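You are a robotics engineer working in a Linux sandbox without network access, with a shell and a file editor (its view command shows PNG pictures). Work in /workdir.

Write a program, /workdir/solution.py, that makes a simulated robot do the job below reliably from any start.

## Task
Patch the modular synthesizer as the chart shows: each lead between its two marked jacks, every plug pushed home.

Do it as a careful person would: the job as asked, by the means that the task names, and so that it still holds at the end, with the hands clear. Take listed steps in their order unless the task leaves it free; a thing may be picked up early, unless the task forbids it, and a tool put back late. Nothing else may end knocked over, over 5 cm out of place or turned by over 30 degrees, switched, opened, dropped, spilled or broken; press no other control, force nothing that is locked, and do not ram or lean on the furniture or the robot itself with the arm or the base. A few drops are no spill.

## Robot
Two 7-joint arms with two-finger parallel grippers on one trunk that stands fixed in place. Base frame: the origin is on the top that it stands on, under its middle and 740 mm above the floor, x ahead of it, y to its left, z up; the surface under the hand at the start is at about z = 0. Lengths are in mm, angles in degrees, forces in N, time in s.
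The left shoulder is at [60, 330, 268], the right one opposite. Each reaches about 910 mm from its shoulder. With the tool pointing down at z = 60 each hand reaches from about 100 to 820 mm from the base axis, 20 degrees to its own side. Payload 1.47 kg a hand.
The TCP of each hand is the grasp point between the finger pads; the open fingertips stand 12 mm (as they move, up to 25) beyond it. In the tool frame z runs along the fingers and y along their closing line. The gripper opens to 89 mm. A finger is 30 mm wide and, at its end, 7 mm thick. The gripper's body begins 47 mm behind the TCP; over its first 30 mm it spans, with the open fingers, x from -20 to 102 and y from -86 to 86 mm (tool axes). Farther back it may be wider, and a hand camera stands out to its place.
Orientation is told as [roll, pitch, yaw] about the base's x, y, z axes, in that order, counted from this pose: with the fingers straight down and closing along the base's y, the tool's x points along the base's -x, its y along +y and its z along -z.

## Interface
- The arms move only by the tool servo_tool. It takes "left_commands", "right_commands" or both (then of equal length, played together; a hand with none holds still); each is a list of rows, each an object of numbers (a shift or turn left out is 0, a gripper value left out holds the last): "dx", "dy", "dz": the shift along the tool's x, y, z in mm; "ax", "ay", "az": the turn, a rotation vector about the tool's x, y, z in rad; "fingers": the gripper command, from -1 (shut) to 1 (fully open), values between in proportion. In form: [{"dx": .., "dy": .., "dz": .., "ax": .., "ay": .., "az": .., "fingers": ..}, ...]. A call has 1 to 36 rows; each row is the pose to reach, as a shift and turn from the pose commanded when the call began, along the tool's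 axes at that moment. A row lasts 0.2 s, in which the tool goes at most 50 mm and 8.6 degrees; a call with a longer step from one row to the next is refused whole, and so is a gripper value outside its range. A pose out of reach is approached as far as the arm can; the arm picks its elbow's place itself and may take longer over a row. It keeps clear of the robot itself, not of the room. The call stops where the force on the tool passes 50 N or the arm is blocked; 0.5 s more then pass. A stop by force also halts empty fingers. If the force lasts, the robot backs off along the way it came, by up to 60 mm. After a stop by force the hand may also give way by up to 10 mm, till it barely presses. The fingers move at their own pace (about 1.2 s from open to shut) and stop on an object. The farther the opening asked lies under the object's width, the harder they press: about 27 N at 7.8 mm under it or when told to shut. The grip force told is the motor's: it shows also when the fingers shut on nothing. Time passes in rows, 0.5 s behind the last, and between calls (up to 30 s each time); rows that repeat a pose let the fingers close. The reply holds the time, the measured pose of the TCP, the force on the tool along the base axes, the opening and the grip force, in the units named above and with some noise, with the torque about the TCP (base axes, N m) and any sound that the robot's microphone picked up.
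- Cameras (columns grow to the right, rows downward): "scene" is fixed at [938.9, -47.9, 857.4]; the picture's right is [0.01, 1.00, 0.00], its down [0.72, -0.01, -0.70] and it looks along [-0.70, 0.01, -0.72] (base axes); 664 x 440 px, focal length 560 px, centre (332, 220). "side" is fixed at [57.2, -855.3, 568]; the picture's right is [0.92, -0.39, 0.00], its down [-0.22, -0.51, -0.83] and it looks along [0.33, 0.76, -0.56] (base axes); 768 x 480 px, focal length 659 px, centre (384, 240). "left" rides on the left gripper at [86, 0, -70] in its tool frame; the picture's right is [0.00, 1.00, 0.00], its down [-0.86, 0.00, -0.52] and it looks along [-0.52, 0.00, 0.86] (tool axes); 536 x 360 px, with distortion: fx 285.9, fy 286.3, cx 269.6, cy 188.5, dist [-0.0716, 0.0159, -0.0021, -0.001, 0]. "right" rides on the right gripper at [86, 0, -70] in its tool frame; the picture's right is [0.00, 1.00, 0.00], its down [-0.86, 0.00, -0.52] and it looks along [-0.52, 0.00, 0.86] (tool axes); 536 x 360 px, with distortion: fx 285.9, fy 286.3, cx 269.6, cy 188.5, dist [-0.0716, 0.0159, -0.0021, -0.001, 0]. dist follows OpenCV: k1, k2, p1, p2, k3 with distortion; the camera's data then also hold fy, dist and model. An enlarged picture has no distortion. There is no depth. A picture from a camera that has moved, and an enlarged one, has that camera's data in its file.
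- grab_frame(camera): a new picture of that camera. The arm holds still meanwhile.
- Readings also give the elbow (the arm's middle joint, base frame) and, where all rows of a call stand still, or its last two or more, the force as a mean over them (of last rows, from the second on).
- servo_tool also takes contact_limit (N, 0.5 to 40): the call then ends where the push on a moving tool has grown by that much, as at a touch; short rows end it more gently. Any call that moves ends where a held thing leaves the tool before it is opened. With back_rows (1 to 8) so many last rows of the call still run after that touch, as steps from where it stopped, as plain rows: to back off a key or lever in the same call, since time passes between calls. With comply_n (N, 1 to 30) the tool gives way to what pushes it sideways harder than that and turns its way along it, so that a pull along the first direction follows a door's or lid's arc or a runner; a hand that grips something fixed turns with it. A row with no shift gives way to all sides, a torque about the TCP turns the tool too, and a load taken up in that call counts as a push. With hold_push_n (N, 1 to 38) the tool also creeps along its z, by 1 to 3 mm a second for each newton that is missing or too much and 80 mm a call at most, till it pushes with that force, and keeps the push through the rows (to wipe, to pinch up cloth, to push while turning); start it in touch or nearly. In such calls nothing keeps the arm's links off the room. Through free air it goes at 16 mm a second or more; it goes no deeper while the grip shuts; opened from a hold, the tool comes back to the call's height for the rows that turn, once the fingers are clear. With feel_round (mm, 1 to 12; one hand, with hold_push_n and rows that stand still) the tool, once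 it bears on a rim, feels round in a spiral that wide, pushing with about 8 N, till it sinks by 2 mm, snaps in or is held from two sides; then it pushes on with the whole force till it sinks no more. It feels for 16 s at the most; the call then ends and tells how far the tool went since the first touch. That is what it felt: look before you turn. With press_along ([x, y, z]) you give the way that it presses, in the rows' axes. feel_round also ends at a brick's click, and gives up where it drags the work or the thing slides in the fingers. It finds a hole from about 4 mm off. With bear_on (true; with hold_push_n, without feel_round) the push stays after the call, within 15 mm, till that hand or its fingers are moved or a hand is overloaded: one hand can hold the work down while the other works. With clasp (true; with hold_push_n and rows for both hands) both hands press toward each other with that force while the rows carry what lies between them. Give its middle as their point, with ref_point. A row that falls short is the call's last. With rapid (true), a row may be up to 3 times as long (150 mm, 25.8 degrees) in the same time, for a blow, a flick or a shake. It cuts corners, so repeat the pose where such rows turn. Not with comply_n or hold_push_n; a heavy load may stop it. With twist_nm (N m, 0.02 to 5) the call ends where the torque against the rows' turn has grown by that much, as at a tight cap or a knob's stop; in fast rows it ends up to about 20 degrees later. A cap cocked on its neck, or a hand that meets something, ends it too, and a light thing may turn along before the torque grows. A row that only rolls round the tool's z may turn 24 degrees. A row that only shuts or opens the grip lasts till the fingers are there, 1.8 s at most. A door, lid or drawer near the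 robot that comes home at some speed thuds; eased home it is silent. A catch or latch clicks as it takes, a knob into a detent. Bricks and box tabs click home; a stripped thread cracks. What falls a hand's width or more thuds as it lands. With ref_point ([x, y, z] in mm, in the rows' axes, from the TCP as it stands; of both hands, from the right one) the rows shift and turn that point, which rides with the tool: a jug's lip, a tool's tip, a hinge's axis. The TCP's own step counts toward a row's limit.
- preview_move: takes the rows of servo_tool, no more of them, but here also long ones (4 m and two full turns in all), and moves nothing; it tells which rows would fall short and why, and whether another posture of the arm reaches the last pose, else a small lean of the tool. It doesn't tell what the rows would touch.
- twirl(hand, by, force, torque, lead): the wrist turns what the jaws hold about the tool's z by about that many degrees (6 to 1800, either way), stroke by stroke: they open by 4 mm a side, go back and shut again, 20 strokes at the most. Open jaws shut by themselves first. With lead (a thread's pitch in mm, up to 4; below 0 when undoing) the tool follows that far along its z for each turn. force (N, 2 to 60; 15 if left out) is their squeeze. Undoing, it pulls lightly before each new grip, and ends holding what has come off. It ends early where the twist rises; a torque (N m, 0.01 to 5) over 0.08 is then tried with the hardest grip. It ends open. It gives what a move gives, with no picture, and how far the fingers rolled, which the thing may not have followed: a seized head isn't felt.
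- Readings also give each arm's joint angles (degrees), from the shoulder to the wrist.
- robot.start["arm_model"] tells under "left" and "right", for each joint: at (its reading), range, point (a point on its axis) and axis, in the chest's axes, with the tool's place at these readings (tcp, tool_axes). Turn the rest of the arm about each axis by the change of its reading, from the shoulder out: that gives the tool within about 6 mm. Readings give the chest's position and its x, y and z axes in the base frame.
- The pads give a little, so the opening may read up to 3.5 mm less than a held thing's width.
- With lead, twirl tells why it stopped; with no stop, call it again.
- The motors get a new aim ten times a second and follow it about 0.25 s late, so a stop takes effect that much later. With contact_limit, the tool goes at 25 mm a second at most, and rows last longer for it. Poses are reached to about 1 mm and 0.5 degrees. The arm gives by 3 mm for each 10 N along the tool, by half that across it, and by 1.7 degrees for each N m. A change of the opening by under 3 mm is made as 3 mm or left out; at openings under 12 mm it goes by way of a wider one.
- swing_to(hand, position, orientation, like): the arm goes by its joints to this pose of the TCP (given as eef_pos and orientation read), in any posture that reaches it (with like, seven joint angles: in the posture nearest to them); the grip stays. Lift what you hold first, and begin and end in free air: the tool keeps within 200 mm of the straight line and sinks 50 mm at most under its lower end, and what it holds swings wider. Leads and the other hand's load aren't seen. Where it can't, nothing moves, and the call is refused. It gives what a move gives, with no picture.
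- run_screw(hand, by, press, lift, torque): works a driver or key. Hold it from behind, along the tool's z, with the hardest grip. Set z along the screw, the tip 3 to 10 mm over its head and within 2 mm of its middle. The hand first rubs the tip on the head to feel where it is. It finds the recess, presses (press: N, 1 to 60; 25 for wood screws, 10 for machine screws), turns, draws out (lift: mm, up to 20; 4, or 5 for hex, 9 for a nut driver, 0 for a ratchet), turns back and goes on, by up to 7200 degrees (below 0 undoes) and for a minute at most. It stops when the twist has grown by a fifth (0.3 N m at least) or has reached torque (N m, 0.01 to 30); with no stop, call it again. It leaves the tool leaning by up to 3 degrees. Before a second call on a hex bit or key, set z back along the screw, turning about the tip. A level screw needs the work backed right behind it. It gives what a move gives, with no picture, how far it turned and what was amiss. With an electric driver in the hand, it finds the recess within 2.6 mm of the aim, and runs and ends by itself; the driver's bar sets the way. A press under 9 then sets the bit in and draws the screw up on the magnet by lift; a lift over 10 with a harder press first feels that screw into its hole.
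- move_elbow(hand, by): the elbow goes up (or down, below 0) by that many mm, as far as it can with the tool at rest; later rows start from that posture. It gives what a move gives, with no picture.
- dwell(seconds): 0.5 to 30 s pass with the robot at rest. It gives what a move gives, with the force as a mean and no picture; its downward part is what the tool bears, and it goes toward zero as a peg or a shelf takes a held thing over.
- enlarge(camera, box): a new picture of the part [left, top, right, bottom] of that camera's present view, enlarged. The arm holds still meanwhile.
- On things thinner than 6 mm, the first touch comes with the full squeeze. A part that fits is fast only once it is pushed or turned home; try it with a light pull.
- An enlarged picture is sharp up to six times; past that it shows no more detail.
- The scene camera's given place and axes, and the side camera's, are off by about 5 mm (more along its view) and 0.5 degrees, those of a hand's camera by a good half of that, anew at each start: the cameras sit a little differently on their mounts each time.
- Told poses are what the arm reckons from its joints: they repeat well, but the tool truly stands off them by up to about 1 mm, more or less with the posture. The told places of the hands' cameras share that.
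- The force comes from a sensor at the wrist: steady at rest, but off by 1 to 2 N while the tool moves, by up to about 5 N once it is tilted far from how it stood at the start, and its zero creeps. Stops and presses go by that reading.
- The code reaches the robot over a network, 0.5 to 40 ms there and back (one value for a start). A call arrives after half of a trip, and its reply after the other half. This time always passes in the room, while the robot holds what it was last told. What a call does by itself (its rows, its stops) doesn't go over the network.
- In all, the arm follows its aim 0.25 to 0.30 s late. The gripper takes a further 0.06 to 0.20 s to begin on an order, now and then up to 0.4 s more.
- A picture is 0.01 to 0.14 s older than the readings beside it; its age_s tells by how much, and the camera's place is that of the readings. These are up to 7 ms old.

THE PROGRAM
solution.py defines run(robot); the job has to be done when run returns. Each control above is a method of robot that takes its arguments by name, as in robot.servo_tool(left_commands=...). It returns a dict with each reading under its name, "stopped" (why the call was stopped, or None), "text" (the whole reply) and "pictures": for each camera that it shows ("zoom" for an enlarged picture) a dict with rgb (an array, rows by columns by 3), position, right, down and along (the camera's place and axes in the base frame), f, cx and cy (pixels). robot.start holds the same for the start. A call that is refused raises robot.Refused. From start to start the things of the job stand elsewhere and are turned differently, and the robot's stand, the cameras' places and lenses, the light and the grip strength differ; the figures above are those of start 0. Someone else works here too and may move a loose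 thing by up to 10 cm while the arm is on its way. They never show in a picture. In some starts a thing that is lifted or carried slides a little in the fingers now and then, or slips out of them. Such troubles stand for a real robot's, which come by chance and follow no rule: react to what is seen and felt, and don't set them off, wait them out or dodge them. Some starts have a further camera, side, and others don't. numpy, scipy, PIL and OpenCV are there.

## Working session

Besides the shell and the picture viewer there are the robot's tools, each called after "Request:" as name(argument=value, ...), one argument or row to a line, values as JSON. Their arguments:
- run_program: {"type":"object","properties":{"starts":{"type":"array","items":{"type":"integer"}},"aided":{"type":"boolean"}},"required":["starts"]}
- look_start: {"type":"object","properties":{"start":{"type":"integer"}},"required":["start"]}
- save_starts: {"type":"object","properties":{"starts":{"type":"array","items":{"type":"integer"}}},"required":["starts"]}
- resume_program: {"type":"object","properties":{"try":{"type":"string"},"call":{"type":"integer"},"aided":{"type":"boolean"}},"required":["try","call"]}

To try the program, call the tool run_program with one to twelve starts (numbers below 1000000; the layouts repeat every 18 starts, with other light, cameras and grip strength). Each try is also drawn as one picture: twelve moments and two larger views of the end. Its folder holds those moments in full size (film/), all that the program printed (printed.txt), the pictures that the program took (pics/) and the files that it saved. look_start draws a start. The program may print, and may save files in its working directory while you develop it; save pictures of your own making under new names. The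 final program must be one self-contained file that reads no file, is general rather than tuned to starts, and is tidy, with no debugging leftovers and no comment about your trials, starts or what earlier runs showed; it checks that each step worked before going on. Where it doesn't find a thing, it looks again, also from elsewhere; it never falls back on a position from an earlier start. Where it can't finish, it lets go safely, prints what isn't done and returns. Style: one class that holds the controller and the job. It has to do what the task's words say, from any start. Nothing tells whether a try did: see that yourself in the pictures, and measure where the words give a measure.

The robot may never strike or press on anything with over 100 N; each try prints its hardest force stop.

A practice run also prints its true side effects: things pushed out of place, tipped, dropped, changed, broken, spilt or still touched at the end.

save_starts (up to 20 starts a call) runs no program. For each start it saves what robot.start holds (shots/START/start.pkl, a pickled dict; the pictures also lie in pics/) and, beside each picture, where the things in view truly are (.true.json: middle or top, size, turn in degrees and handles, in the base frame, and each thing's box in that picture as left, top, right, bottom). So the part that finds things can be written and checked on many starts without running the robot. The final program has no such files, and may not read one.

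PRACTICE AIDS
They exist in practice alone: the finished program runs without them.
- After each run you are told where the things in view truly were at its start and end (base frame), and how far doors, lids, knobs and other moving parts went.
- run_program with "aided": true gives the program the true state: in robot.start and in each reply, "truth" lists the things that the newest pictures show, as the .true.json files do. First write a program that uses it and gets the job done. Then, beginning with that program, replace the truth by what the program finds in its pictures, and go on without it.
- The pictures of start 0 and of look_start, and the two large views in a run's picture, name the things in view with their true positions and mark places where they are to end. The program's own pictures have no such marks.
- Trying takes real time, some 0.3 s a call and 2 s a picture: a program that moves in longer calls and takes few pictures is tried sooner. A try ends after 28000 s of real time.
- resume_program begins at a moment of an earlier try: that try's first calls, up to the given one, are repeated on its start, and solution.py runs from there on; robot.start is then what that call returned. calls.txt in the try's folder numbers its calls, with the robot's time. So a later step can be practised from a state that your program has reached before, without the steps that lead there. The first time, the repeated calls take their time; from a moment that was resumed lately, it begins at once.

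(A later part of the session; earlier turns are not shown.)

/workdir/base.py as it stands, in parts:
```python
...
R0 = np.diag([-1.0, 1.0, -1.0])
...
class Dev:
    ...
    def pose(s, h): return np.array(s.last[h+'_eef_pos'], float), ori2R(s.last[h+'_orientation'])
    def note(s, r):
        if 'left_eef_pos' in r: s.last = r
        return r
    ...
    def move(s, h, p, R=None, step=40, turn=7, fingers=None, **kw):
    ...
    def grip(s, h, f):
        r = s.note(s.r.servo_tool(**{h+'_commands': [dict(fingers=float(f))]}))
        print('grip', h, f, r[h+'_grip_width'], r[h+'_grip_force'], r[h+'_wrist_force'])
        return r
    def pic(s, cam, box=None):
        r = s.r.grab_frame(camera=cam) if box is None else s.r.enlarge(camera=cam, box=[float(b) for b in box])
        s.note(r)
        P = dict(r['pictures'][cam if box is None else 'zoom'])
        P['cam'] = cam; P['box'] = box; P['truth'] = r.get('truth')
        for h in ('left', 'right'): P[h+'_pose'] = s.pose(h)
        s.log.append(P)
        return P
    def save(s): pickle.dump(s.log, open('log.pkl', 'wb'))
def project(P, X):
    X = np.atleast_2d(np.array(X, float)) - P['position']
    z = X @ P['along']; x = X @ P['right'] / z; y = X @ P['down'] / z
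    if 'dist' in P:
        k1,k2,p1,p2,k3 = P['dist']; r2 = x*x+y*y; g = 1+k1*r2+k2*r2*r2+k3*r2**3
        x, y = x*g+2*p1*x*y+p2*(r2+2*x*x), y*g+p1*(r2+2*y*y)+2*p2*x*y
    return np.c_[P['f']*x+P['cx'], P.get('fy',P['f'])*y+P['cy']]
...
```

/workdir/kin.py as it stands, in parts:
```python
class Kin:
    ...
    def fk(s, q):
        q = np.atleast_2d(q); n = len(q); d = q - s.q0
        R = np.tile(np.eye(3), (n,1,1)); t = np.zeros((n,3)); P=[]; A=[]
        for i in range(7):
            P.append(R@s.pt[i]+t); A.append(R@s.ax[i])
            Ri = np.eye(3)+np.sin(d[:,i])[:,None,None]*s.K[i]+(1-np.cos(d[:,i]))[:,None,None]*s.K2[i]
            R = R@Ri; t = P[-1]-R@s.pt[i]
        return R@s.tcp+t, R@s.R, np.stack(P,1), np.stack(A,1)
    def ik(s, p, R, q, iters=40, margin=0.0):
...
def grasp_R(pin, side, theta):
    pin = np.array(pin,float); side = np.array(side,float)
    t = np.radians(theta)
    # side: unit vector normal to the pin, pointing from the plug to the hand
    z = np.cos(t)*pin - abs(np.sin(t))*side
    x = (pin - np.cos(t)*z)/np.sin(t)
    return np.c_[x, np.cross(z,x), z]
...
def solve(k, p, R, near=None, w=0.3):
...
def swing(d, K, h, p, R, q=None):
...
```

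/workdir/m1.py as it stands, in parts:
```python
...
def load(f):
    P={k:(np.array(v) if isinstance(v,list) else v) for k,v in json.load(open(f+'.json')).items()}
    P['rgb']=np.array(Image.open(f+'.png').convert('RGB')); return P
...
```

View /workdir/v/a.png

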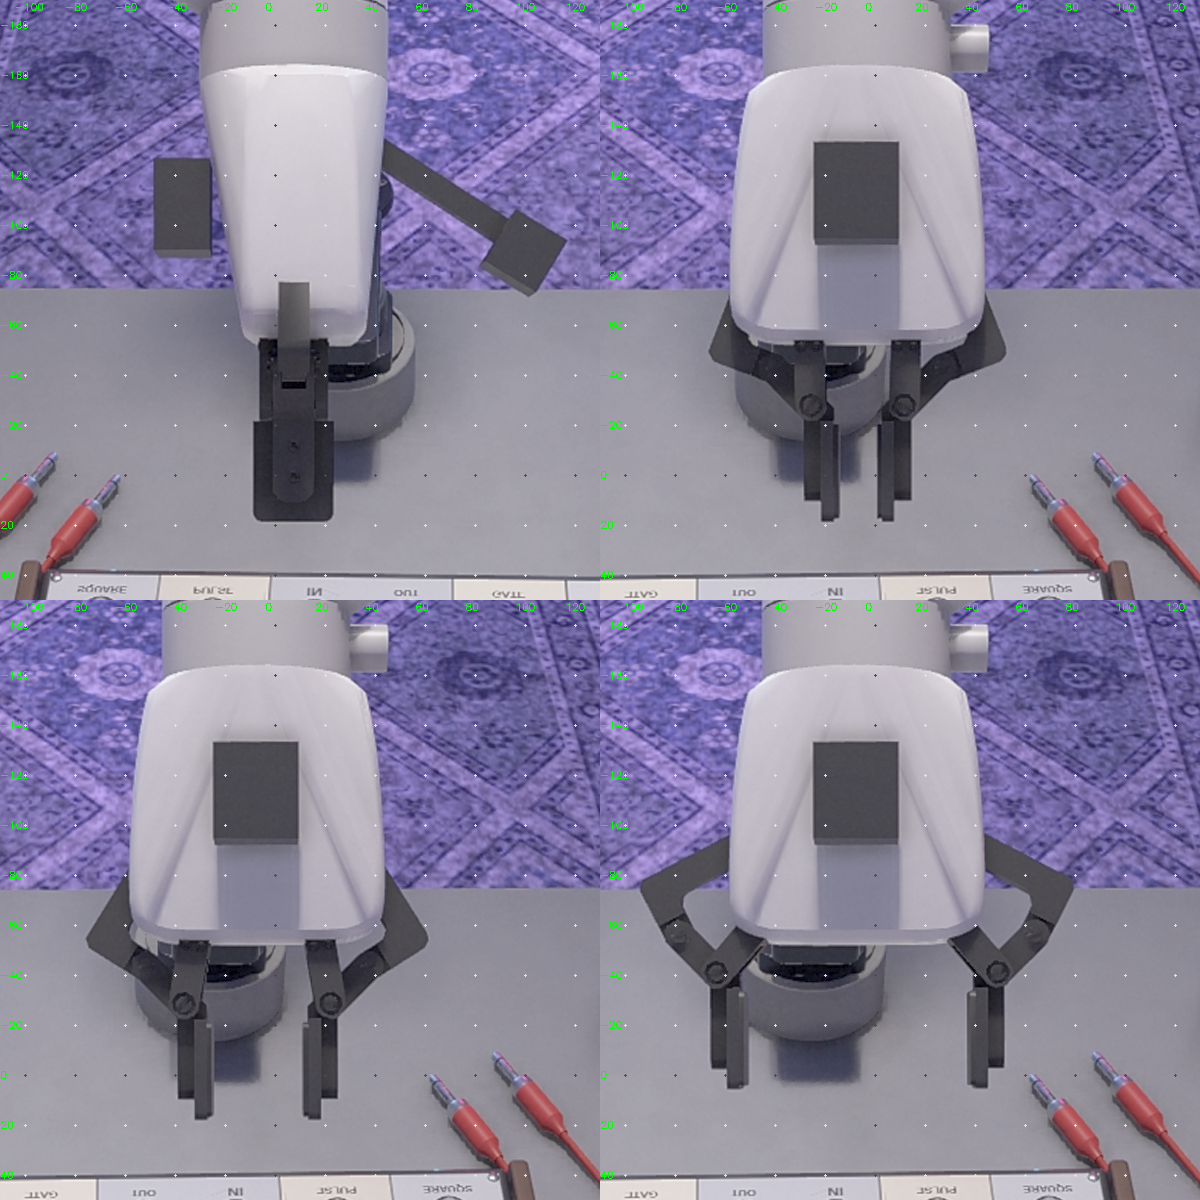

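View /workdir/v/b.png

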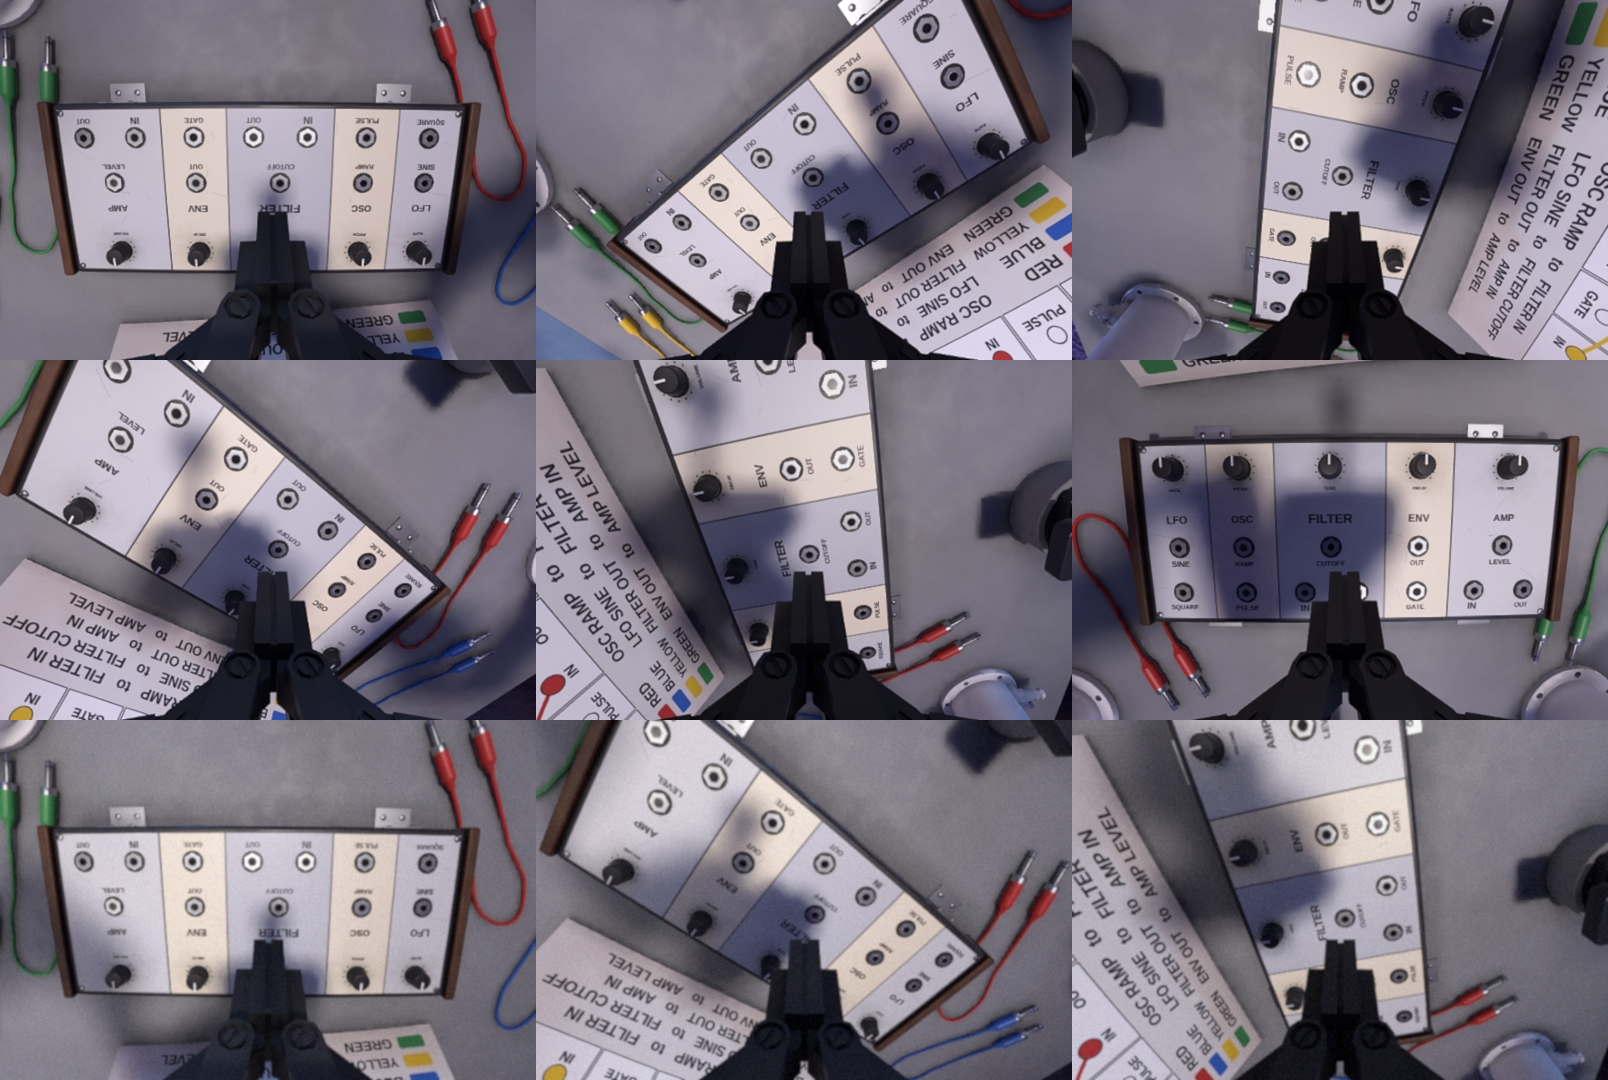

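```bash
cd /workdir; cat > c1.py <<'EOF'
from base import *
from scipy.optimize import least_squares
from scipy.ndimage import map_coordinates
np.set_printoptions(precision=2,suppress=True,linewidth=200)
L=pickle.load(open('runs/004_start0/log.pkl','rb'))[:14]
J0=np.array([[284,128],[284,64],[284,-20],[284,-104],[284,-188],[238,128],[238,64],[238,6],[238,-46],[238,-104],[238,-162],[238,-214]],float)
def ring(P,g,c,span=4):
    ang=np.linspace(0,2*np.pi,32,endpoint=False); u=np.c_[np.cos(ang),np.sin(ang),0*ang]
    def samp(X):
        uv=project(P,X.reshape(-1,3)); return map_coordinates(g,[uv[:,1],uv[:,0]],order=1,cval=np.nan).reshape(X.shape[:-1])
    o=np.arange(-span,span+.1,0.5); O=np.stack([*np.meshgrid(o,o),np.zeros((len(o),len(o)))],-1).reshape(-1,3)
    s=samp(c+O[:,None]+12*u)-samp(c+O[:,None]+9.4*u)
    s=np.quantile(np.nan_to_num(s,nan=-1),0.25,axis=1)
    c=c+O[s.argmax()]
    if s.max()<0.1: return None
    r=np.arange(9,12.6,0.1)
    for _ in range(2):
        I=np.exp(samp(c+r[:,None,None]*u)); d=np.nan_to_num(np.gradient(I,axis=0)).clip(0)**3
        rr=(d*r[:,None]).sum(0)/(d.sum(0)+1e-9)
        f=least_squares(lambda x:u[:,:2]@x[:2]+x[2]-rr,[0,0,10.5],loss='soft_l1',f_scale=0.15)
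        c=c+[*f.x[:2],0]
    return c,f.x[2],np.std(f.fun),s.max()
obs=[]
for i,P in enumerate(L):
    g=np.log(P['rgb'].mean(2)+8.)
    for j,c in enumerate(J0):
        o=ring(P,g,np.r_[c,52.],6)
        if o and o[2]<0.3: obs.append((i,j,project(P,o[0])[0],o[1],o[2]))
print(len(obs),np.mean([o[3] for o in obs]),np.mean([o[4] for o in obs]))
def corr(P,e):
    R=P[P['cam']+'_pose'][1]; Q=dict(P); D=Rot.from_rotvec(R@np.radians(e[3:])).as_matrix()
    Q['position']=P['position']+R@e[:3]
    for k in('right','down','along'): Q[k]=D@P[k]
    return Q
for hs in (('left',),('right',),('left','right')):
    ob=[o for o in obs if L[o[0]]['cam'] in hs]
    def res(x):
        J=np.c_[x[13:].reshape(-1,2),np.full(12,x[12])]
        Q=[corr(P,x[:6] if P['cam']=='left' else x[6:12]) for P in L]
        return np.r_[np.concatenate([project(Q[i],J[j])[0]-uv for i,j,uv,*_ in ob]),x[:12]*0.01]
    f=least_squares(res,np.r_[np.zeros(12),52,J0.ravel()],loss='soft_l1',f_scale=0.4)
    print(hs,f.x[:13],np.std(f.fun)); print((f.x[13:].reshape(-1,2)).T)
    r=f.fun[:-12].reshape(-1,2)
    for i in range(14):
        m=np.array([o[0]==i for o in ob])
        if m.any(): print('  ',i,m.sum(),r[m].mean(0),r[m].std(0))
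EOF
python3 c1.py
```

```text
135 10.229954677626566 0.1066400372301526
('left',) [ 0.18 -2.09 -4.4  -0.5  -0.39 -0.1  -0.   -0.   -0.    0.   -0.   -0.   51.19] 0.16697496671574846
[[ 287.17  287.28  287.38  287.43  287.48  241.92  242.05  242.12  242.2   242.27  242.34  242.29]
 [ 128.63   64.26  -20.19 -104.59 -188.87  128.64   64.23    5.9   -46.36 -104.62 -162.77 -215.21]]
   0 12 [0.1  0.05] [0.1  0.06]
   1 12 [0.06 0.32] [0.14 0.1 ]
   2 8 [-0.18 -0.3 ] [0.06 0.19]
   3 9 [-0.   -0.02] [0.05 0.07]
   4 7 [ 0.03 -0.13] [0.04 0.02]
   5 3 [-0.22  0.03] [0.23 0.05]
   6 11 [-0.   -0.06] [0.06 0.04]
('right',) [ 0.    0.    0.    0.    0.    0.    2.46 -0.15 -4.35 -0.05  0.06 -0.38 53.09] 0.10780458632097265
[[ 286.97  287.28  287.67  287.96  288.32  241.78  242.05  242.29  242.5   242.7   242.95  243.02]
 [ 127.69   63.45  -21.03 -105.5  -190.01  127.52   63.27    4.97  -47.33 -105.63 -163.9  -216.49]]
   7 12 [0.03 0.03] [0.09 0.04]
   8 11 [0.   0.02] [0.12 0.06]
   9 8 [ 0.08 -0.07] [0.06 0.1 ]
   10 12 [0.12 0.12] [0.06 0.13]
   11 8 [-0.06 -0.06] [0.1  0.15]
   12 11 [-0.09 -0.  ] [0.09 0.1 ]
   13 11 [-0.05 -0.07] [0.05 0.05]
('left', 'right') [ 0.27 -2.49 -5.99 -0.38 -0.37 -0.31  2.55  0.05 -3.96 -0.03  0.03 -0.41 52.72] 0.314548715501516
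[[ 286.76  287.08  287.54  287.96  288.36  241.6   241.9   242.18  242.43  242.71  242.99  243.12]
 [ 128.02   63.75  -20.72 -105.23 -189.67  127.75   63.49    5.2   -47.06 -105.39 -163.65 -216.35]]
   0 12 [-0.11 -0.08] [0.19 0.07]
   1 12 [0.08 0.87] [0.19 0.22]
   2 8 [0.28 0.29] [0.07 0.28]
   3 9 [-0.11 -0.16] [0.16 0.18]
   4 7 [ 0.18 -0.62] [0.05 0.2 ]
   5 3 [ 0.69 -0.61] [0.23 0.03]
   6 11 [-0.21 -0.03] [0.06 0.09]
   7 12 [0.13 0.03] [0.11 0.05]
   8 11 [0.08 0.13] [0.11 0.03]
   9 8 [-0.01  0.16] [0.1  0.04]
   10 12 [ 0.14 -0.14] [0.09 0.1 ]
   11 8 [-0.27 -0.34] [0.17 0.11]
   12 11 [-0.54  0.16] [0.12 0.13]
   13 11 [ 0.11 -0.06] [0.06 0.05]
```

```bash
cd /workdir; cat > exp.py <<'EOF'
def az(a): return np.array([np.cos(np.radians(a)),np.sin(np.radians(a)),0])
def truth(d,name):
    r=d.note(d.r.grab_frame(camera='scene'))
    out=[t for t in r['truth'] if t['name'].startswith(name) and 'plug' in t['name']]
    print('  truth',[(t['centre'],t['yaw'],t.get('tilt')) for t in out]); return out
def hand_geom(th,s_rear=62,low=6.0):
    t=np.radians(th); a=np.array([np.sin(t),0,np.cos(t)]); n=np.array([np.cos(t),0,-np.sin(t)])
    corner=np.array([-12.5,0,22.])-3*n
    return corner+low*n+s_rear*a, a
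def carry(d,K,h,p,R,n=4):
    k=K[h]; q0=np.radians(d.last[h+'_joint angles']); p0,_=d.pose(h)
    q1=solve(k,p,R,q0,0.5)
    for i in range(1,n+1):
        q=q0+(q1-q0)*i/n; Ri=k.fk(q)[1][0]; pi=p0+(p-p0)*i/n
        if i==n: Ri=R
        q=k.ik(pi,Ri,q)[0][0]
        swing(d,K,h,pi,Ri,q)
        d.pic('side')
def do(d,K,h,c,a_pin,jack,th,a_ins):
    tipT,aT=hand_geom(th)
    pin=az(a_pin); tip=np.array([c[0],c[1],7.5])+40*pin
    R=grasp_R(pin,[0,0,1],th); p=tip-R@tipT
    d.grip(h,-0.3)
    q=solve(K[h],p,R); print('pick q',np.degrees(q).round())
    swing(d,K,h,p+[0,0,200],R,K[h].ik(p+[0,0,200],R,q)[0][0])
    swing(d,K,h,p+[0,0,60],R,K[h].ik(p+[0,0,60],R,q)[0][0])
    d.move(h,p+[0,0,8],R,step=20)
    d.move(h,p,R,step=4,contact_limit=5)
    d.pic(h,[205,120,335,260])
    d.grip(h,-1)
    d.pic(h,[205,120,335,260])
    d.move(h,p+[0,0,130],R,step=20)
    d.pic(h,[205,120,335,260]); d.pic('side')
    R=grasp_R([0,0,-1],az(a_ins),th); jack=np.array(jack,float); p=jack-R@tipT
    carry(d,K,h,p+[0,0,70],R)
    d.move(h,p+[0,0,8],R,step=20)
    d.move(h,p+[0,0,8],R,step=20)
    d.pic(h,[205,120,335,260]); d.pic(h)
    S=d.r.start['pictures']['side']; uv=project(S,jack+[0,0,30])[0]; box=[uv[0]-64,uv[1]-40,uv[0]+64,uv[1]+40]
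    d.pic('side',box)
    for z in (-1,-6,-12,-18,-22,-25,-28,-30,-32,-34,-36,-38,-40,-42):
        r=d.move(h,p+[0,0,z],R,step=2,contact_limit=15)
        print('     z',z,'torque',r[h+'_torque'],[l for l in r['text'].split('\n') if 'sound' in l or 'click' in l])
        if r[h+'_wrist_force'][2]>30: break
    d.pic(h,[205,120,335,260]); d.pic('side',box)
    d.grip(h,-0.3)
    pp,_=d.pose(h)
    d.move(h,pp-60*R[:,2],R,step=15)
    d.pic('side',box)
    d.move(h,pp-100*R[:,2]+[0,0,120],R,step=25)
    d.pic('side')
def run(robot):
    d = Dev(robot); K={h:Kin(robot.start,h) for h in('left','right')}
    swing(d,K,'right',[400,-530,330],R0)
    do(d,K,'left',(250,351),160,(287,128,55),45,225)
    T=truth(d,'blue'); t=min(T,key=lambda t:t['centre'][2])
    do(d,K,'left',t['centre'],t['yaw']-90,(287,-20,55),45,225)
    truth(d,'blue')
    d.save()
EOF
cat base.py kin.py exp.py > solution.py
```

```text
(no output)
```

Request:
run_program(
  starts=[0],
  aided=true,
)

```text
start 0: the program ran to its end; ended at 80 s after 91 calls; force stops 0; side effects: none; picture: runs/005_start0/film.png
truly, at the start (base frame, mm): red patch lead middle [240.0, 235.0, 4.0]; red patch plug middle [104.0, 198.0, 8.0], turned -65.0 degrees; red patch plug middle [124.0, 154.0, 8.0], turned -65.0 degrees; blue patch lead middle [389.0, 327.0, 4.0]; blue patch plug middle [266.0, 396.0, 8.0], turned -110.0 degrees; blue patch plug middle [250.0, 351.0, 8.0], turned -110.0 degrees; yellow patch lead middle [447.0, -439.0, 4.0]; yellow patch plug middle [320.0, -377.0, 8.0], turned -106.0 degrees; yellow patch plug middle [307.0, -423.0, 8.0], turned -106.0 degrees; green patch lead middle [305.0, -319.0, 4.0]; green patch plug middle [170.0, -276.0, 8.0], turned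 -98.0 degrees; green patch plug middle [163.0, -324.0, 8.0], turned -98.0 degrees; modular rate knob middle [362.0, 128.0, 62.0], turned to 135.0 degrees (shut 0.0, open 270.0); modular pitch knob middle [362.0, 64.0, 62.0], turned to 135.0 degrees (shut 0.0, open 270.0); modular volume knob middle [362.0, -188.0, 62.0], turned to 135.0 degrees (shut 0.0, open 270.0); modular tone knob middle [362.0, -20.0, 62.0], turned to 135.0 degrees (shut 0.0, open 270.0)
truly, at the end (base frame, mm): red patch lead middle [240.0, 235.0, 4.0]; red patch plug middle [104.0, 198.0, 8.0], turned -65.0 degrees; red patch plug middle [124.0, 154.0, 8.0], turned -65.0 degrees; blue patch lead middle [298.0, -2.0, 129.0]; blue patch plug middle [228.0, -27.0, 60.0], turned 4.0 degrees; blue patch plug middle [288.0, 128.0, 60.0], turned -44.0 degrees; yellow patch lead middle [447.0, -439.0, 4.0]; yellow patch plug middle [320.0, -377.0, 8.0], turned -106.0 degrees; yellow patch plug middle [307.0, -423.0, 8.0], turned -106.0 degrees; green patch lead middle [305.0, -319.0, 4.0]; green patch plug middle [170.0, -276.0, 8.0], turned -98.0 degrees; green patch plug middle [163.0, -324.0, 8.0], turned -98.0 degrees; modular decay knob middle [362.0, -104.0, 62.0], turned to 135.0 degrees (shut 0.0, open 270.0); modular tone knob middle [362.0, -20.0, 62.0], turned to 135.0 degrees (shut 0.0, open 270.0); modular volume knob middle [362.0, -188.0, 62.0], turned to 135.0 degrees (shut 0.0, open 270.0); modular pitch knob middle [362.0, 64.0, 62.0], turned to 135.0 degrees (shut 0.0, open 270.0)
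truly, parts that move: modular rate knob turns from 0 (shut) to 270 (open) degrees: 135 at the start, 135 to 135 on the way, 135 at the end; modular pitch knob turns from 0 (shut) to 270 (open) degrees: 135 at the start, 135 to 135 on the way, 135 at the end; modular volume knob turns from 0 (shut) to 270 (open) degrees: 135 at the start, 135 to 135 on the way, 135 at the end; modular tone knob turns from 0 (shut) to 270 (open) degrees: 135 at the start, 135 to 135 on the way, 135 at the end; modular decay knob turns from 0 (shut) to 270 (open) degrees: 135 at the start, 135 to 135 on the way, 135 at the end
105.7] -> [271.7 -34.9 105.6] ang err 0.41 None F [1.0, 0.0, -0.3] w 0.0 J [61.2, 21.0, 18.6, 117.3, -42.6, 78.6, -31.6] t 67.5
     z -18 torque [0.03, 0.09, 0.07] []
move left [271.9 -35.1 101.7] -> [271.9 -34.7 101.5] ang err 0.22 None F [0.7, 0.0, -0.3] w 0.0 J [61.2, 21.3, 18.6, 117.7, -43.1, 78.0, -31.5] t 68.4
     z -22 torque [0.02, 0.04, 0.04] []
move left [271.9 -35.1  98.7] -> [271.6 -35.5  98.3] ang err 0.22 None F [0.7, 0.4, -0.1] w 0.0 J [61.3, 21.8, 18.6, 117.6, -43.3, 77.8, -31.2] t 69.3
     z -25 torque [-0.02, 0.05, 0.04] []
move left [271.9 -35.1  95.7] -> [271.9 -35.2  95.6] ang err 0.32 None F [0.6, 0.2, -0.3] w 0.0 J [61.0, 21.9, 18.6, 117.8, -43.1, 77.2, -31.1] t 70.2
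     z -28 torque [0.0, 0.04, 0.03] []
move left [271.9 -35.1  93.7] -> [272.3 -35.3  94.9] ang err 0.32 None F [0.8, 0.0, -0.1] w 0.0 J [61.0, 22.0, 18.5, 117.8, -43.2, 77.1, -31.0] t 71.0
     z -30 torque [0.02, 0.07, 0.06] []
move left [271.9 -35.1  91.7] -> [271.1 -35.6  91.1] ang err 0.41 None F [0.9, 0.1, -0.3] w 0.0 J [61.5, 22.9, 18.4, 117.4, -43.7, 77.6, -30.2] t 71.9
     z -32 torque [0.03, 0.08, 0.07] []
move left [271.9 -35.1  89.7] -> [272.1 -33.7  90. ] ang err 0.35 None F [0.7, 0.1, -0.2] w 0.0 J [61.0, 22.4, 18.5, 118.0, -43.5, 76.6, -30.5] t 72.6
     z -34 torque [0.0, 0.06, 0.04] []
move left [271.9 -35.1  87.7] -> [272.  -35.7  87.6] ang err 0.48 None F [0.7, -0.1, -0.2] w 0.0 J [61.3, 22.9, 18.4, 118.0, -44.2, 76.5, -30.0] t 73.5
     z -36 torque [0.03, 0.06, 0.07] []
move left [271.9 -35.1  85.7] -> [271.9 -35.8  85.6] ang err 0.44 None F [0.8, 0.1, -0.2] w 0.0 J [61.5, 23.7, 18.3, 117.2, -44.0, 77.1, -29.8] t 74.2
     z -38 torque [0.0, 0.07, 0.06] []
move left [271.9 -35.1  83.7] -> [271.7 -35.   83.7] ang err 0.35 None F [0.6, -0.2, -0.7] w 0.0 J [61.1, 23.4, 18.4, 117.9, -43.8, 76.2, -29.9] t 75.0
     z -40 torque [0.08, 0.01, 0.07] []
move left [271.9 -35.1  81.7] -> [271.6 -34.9  82.3] ang err 0.32 None F [0.6, -0.1, -0.5] w 0.0 J [61.1, 23.6, 18.3, 117.8, -43.9, 76.1, -29.8] t 75.7
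     z -42 torque [0.06, 0.03, 0.07] []
grip left -0.3 30.8 0.0 [0.9, 0.1, -0.3]
move left [241.9 -65.  124.7] -> [241.4 -64.5 124.1] ang err 0.26 None F [1.0, 0.0, -0.6] w 30.8 J [64.4, 23.1, 20.8, 111.0, -40.6, 84.4, -31.4] t 78.5
move left [221.9 -85.  273. ] -> [222.5 -85.2 273. ] ang err 0.10 None F [0.6, 0.0, -0.5] w 30.8 J [66.5, 16.5, 23.5, 95.3, -36.9, 103.7, -41.5] t 80.5
  truth [([228.0, -27.0, 60.0], 4.0, 90), ([288.0, 128.0, 60.0], -44.0, 0)]
```

```bash
cd /workdir; sed 's/ J \[.*//; s/ang err//; s/move left//' runs/005_start0/printed.txt | head -82; P=runs/005_start0/pics; ls $P/*.png | wc -l;  python3 - <<'EOF'
import pickle,cv2,numpy as np
L=pickle.load(open('runs/005_start0/log.pkl','rb'))
def mont(ims,cols,w=480,h=320):
    ims=[cv2.resize(i,(w,h),interpolation=cv2.INTER_AREA) for i in ims]
    while len(ims)%cols: ims.append(0*ims[0])
    return np.vstack([np.hstack(ims[i:i+cols]) for i in range(0,len(ims),cols)])[...,::-1]
cv2.imwrite('v/a.png',mont([P['rgb'] for P in L[:15]],4))
cv2.imwrite('v/b.png',mont([P['rgb'] for P in L[15:]],4))
EOF
```

```text
swing right dq 27 perr [0.7 0.7 0.5] aerr 0.17 qerr [-1.  2. -0.  0.  1. -1. -1.] dt 2.1 real 1.7 None
grip left -0.3 31.6 0.1 [0.0, 0.1, 0.0]
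pick q [ 44.  17. -37. 143.  -0.  67. 165.]
swing left dq 316 perr [ 0.5  0.5 -0.3] aerr 0.14 qerr [-8.  1.  7.  0.  1. -0. -1.] dt 6.9 real 5.2 None
swing left dq 26 perr [ 0.  -0.1 -0.1] aerr 0.43 qerr [-6.  0.  6. -0. -0.  0.  0.] dt 1.2 real 1.2 None
 [277.  341.2  36.9] -> [276.9 341.3  36.8]  0.28 None F [-0.9, -0.3, 0.7] w 31.6
 [277.  341.2  28.9] -> [277.6 341.5  29.3]  0.52 None F [-0.3, -0.6, 1.0] w 31.6
grip left -1 15.1 26.8 [-0.4, -0.2, 0.9]
 [277.  341.2 158.9] -> [276.8 341.3 159.2]  0.10 None F [-0.3, -0.5, 0.4] w 15.1
swing left dq 52 perr [-0.5 -0.4  0.2] aerr 0.29 qerr [ 3. -1. -2.  0. -0.  0.  1.] dt 1.8 real 4.2 None
swing left dq 55 perr [-0.1 -0.3  0.6] aerr 0.32 qerr [-2.  0.  2.  0.  0. -0. -0.] dt 1.8 real 3.7 None
swing left dq 56 perr [ 0.2 -0.4  0.1] aerr 0.25 qerr [-1. -0.  1. -0.  0. -0. -0.] dt 1.8 real 4.7 None
swing left dq 57 perr [-0.1 -0.4 -0.1] aerr 0.35 qerr [-1.  0.  1. -0.  0.  0.  0.] dt 1.8 real 4.4 None
 [271.9 112.9 131.7] -> [271.8 113.4 131.6]  0.37 None F [0.7, 0.1, -0.8] w 15.6
 [271.9 112.9 131.7] -> [272.2 112.6 131.7]  0.30 None F [0.8, 0.0, -0.9] w 15.6
 [271.9 112.9 122.7] -> [270.7 112.4 122.7]  0.41 None F [0.6, 0.1, -0.6] w 15.6
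     z -1 torque [-0.01, 0.03, 0.04] []
 [271.9 112.9 117.7] -> [272.8 113.8 117.8]  0.30 None F [0.5, 0.1, -0.5] w 15.6
     z -6 torque [0.0, 0.05, 0.05] []
 [271.9 112.9 111.7] -> [272.  112.8 112.2]  0.25 None F [2.9, 2.3, 0.5] w 15.6
     z -12 torque [0.14, -0.1, 0.05] []
 [271.9 112.9 105.7] -> [272.  112.8 107.5]  0.38 None F [0.8, 2.6, 6.3] w 15.6
     z -18 torque [0.24, -0.03, 0.1] []
 [271.9 112.9 101.7] -> [271.8 112.6 102.7]  0.18 None F [2.7, 2.2, 7.1] w 15.1
     z -22 torque [0.22, -0.13, 0.06] []
 [271.9 112.9  98.7] -> [271.9 111.9 101.6]  0.23 None F [0.9, 4.9, 17.2] w 15.1
     z -25 torque [0.38, -0.12, 0.1] []
 [271.9 112.9  95.7] -> [272.7 112.1  97.4]  0.44 None F [1.7, 3.4, 19.7] w 15.1
     z -28 torque [0.33, -0.19, 0.07] []
 [271.9 112.9  93.7] -> [272.7 112.1  93.9]  0.30 None F [3.8, 3.8, 20.5] w 15.1
     z -30 torque [0.25, -0.26, 0.04] []
 [271.9 112.9  91.7] -> [272.4 112.2  92.6]  0.26 None F [5.9, 2.6, 22.2] w 15.1
     z -32 torque [0.24, -0.36, 0.0] []
 [271.9 112.9  89.7] -> [272.4 112.2  90.2]  0.22 None F [7.7, 3.1, 22.7] w 15.1
     z -34 torque [0.24, -0.33, -0.03] []
 [271.9 112.9  87.7] -> [272.4 112.5  88.6]  0.31 None F [7.6, 1.4, 25.5] w 15.1
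     z -36 torque [0.31, -0.42, 0.02] []
 [271.9 112.9  85.7] -> [272.3 112.4  88.3]  0.57 None F [9.8, 3.6, 33.4] w 15.1
     z -38 torque [0.52, -0.55, -0.02] []
grip left -0.3 31.2 0.1 [0.8, -0.2, -0.2]
 [242.3  82.5 130.6] -> [238.9  86.4 119.2]  2.27 None F [0.9, 0.1, -0.5] w 31.2
 [222.3  62.5 278.9] -> [222.   63.2 279.6]  0.20 None F [0.9, -0.1, -0.5] w 31.2
  truth [([249.0, 306.0, 9.0], -11.0, 80), ([288.0, 128.0, 60.0], -45.0, 1)]
grip left -0.3 31.2 0.1 [0.9, 0.3, -0.6]
pick q [ -44.    2.   11.  161.   37.   58. -165.]
swing left dq 106 perr [ 0.1  0.2 -0.4] aerr 0.24 qerr [ 4. -0. -3.  0. -1. -1.  1.] dt 2.7 real 2.2 None
swing left dq 27 perr [ 0.2  0.1 -0.4] aerr 0.31 qerr [ 6.  1. -6. -0. -1. -1.  1.] dt 1.3 real 1.0 None
 [254.5 334.2  36.9] -> [253.6 333.7  37. ]  0.31 None F [-0.3, -0.2, 0.5] w 31.2
 [254.5 334.2  28.9] -> [255.2 334.3  28.7]  0.34 None F [-0.5, 0.0, 0.7] w 31.2
grip left -1 6.5 26.1 [-0.4, 0.4, 0.5]
 [254.5 334.2 158.9] -> [254.5 335.2 159.3]  0.37 None F [-0.5, 0.5, 0.0] w 6.5
swing left dq 35 perr [ 0.4 -0.2 -0. ] aerr 0.22 qerr [-1.  0.  1.  0.  0.  0. -0.] dt 1.5 real 3.3 None
swing left dq 33 perr [-0.1 -0.1  0.2] aerr 0.10 qerr [-0.  0.  0.  0. -0.  0. -0.] dt 1.4 real 3.3 None
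swing left dq 25 perr [-0.  -0.6  0.4] aerr 0.18 qerr [-2.  0.  2. -0. -0.  0.  0.] dt 1.2 real 2.7 None
swing left dq 22 perr [-0.8 -0.4  0.2] aerr 0.18 qerr [-1.  0.  1. -0. -0.  0.  0.] dt 1.3 real 2.8 None
 [271.9 -35.1 131.7] -> [273.9 -34.5 134.6]  0.52 None F [2.1, 2.2, 9.1] w 6.5
 [271.9 -35.1 131.7] -> [272.4 -35.6 132.2]  0.50 None F [1.7, 2.4, 9.6] w 6.5
 [271.9 -35.1 122.7] -> [271.3 -36.3 126.2]  0.21 None F [1.5, 1.8, 15.1] w 6.5
     z -1 torque [0.34, -0.17, 0.06] []
 [271.9 -35.1 117.7] -> [270.5 -34.  110.5]  0.88 stopped in row 5 (left hand): the held thing left the tool; the commanded pose is now the measured one F [0.4, 0.0, -0.4] w 0.0
     z -6 torque [0.03, 0.01, 0.02] []
 [271.9 -35.1 111.7] -> [272.1 -35.4 112.1]  0.22 None F [0.7, -0.2, -0.2] w 0.0
     z -12 torque [0.06, 0.06, 0.07] []
 [271.9 -35.1 105.7] -> [271.7 -34.9 105.6]  0.41 None F [1.0, 0.0, -0.3] w 0.0
     z -18 torque [0.03, 0.09, 0.07] []
 [271.9 -35.1 101.7] -> [271.9 -34.7 101.5]  0.22 None F [0.7, 0.0, -0.3] w 0.0
     z -22 torque [0.02, 0.04, 0.04] []
 [271.9 -35.1  98.7] -> [271.6 -35.5  98.3]  0.22 None F [0.7, 0.4, -0.1] w 0.0
     z -25 torque [-0.02, 0.05, 0.04] []
 [271.9 -35.1  95.7] -> [271.9 -35.2  95.6]  0.32 None F [0.6, 0.2, -0.3] w 0.0
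     z -28 torque [0.0, 0.04, 0.03] []
 [271.9 -35.1  93.7] -> [272.3 -35.3  94.9]  0.32 None F [0.8, 0.0, -0.1] w 0.0
     z -30 torque [0.02, 0.07, 0.06] []
 [271.9 -35.1  91.7] -> [271.1 -35.6  91.1]  0.41 None F [0.9, 0.1, -0.3] w 0.0
     z -32 torque [0.03, 0.08, 0.07] []
 [271.9 -35.1  89.7] -> [272.1 -33.7  90. ]  0.35 None F [0.7, 0.1, -0.2] w 0.0
     z -34 torque [0.0, 0.06, 0.04] []
 [271.9 -35.1  87.7] -> [272.  -35.7  87.6]  0.48 None F [0.7, -0.1, -0.2] w 0.0
     z -36 torque [0.03, 0.06, 0.07] []
 [271.9 -35.1  85.7] -> [271.9 -35.8  85.6]  0.44 None F [0.8, 0.1, -0.2] w 0.0
     z -38 torque [0.0, 0.07, 0.06] []
 [271.9 -35.1  83.7] -> [271.7 -35.   83.7]  0.35 None F [0.6, -0.2, -0.7] w 0.0
36
```

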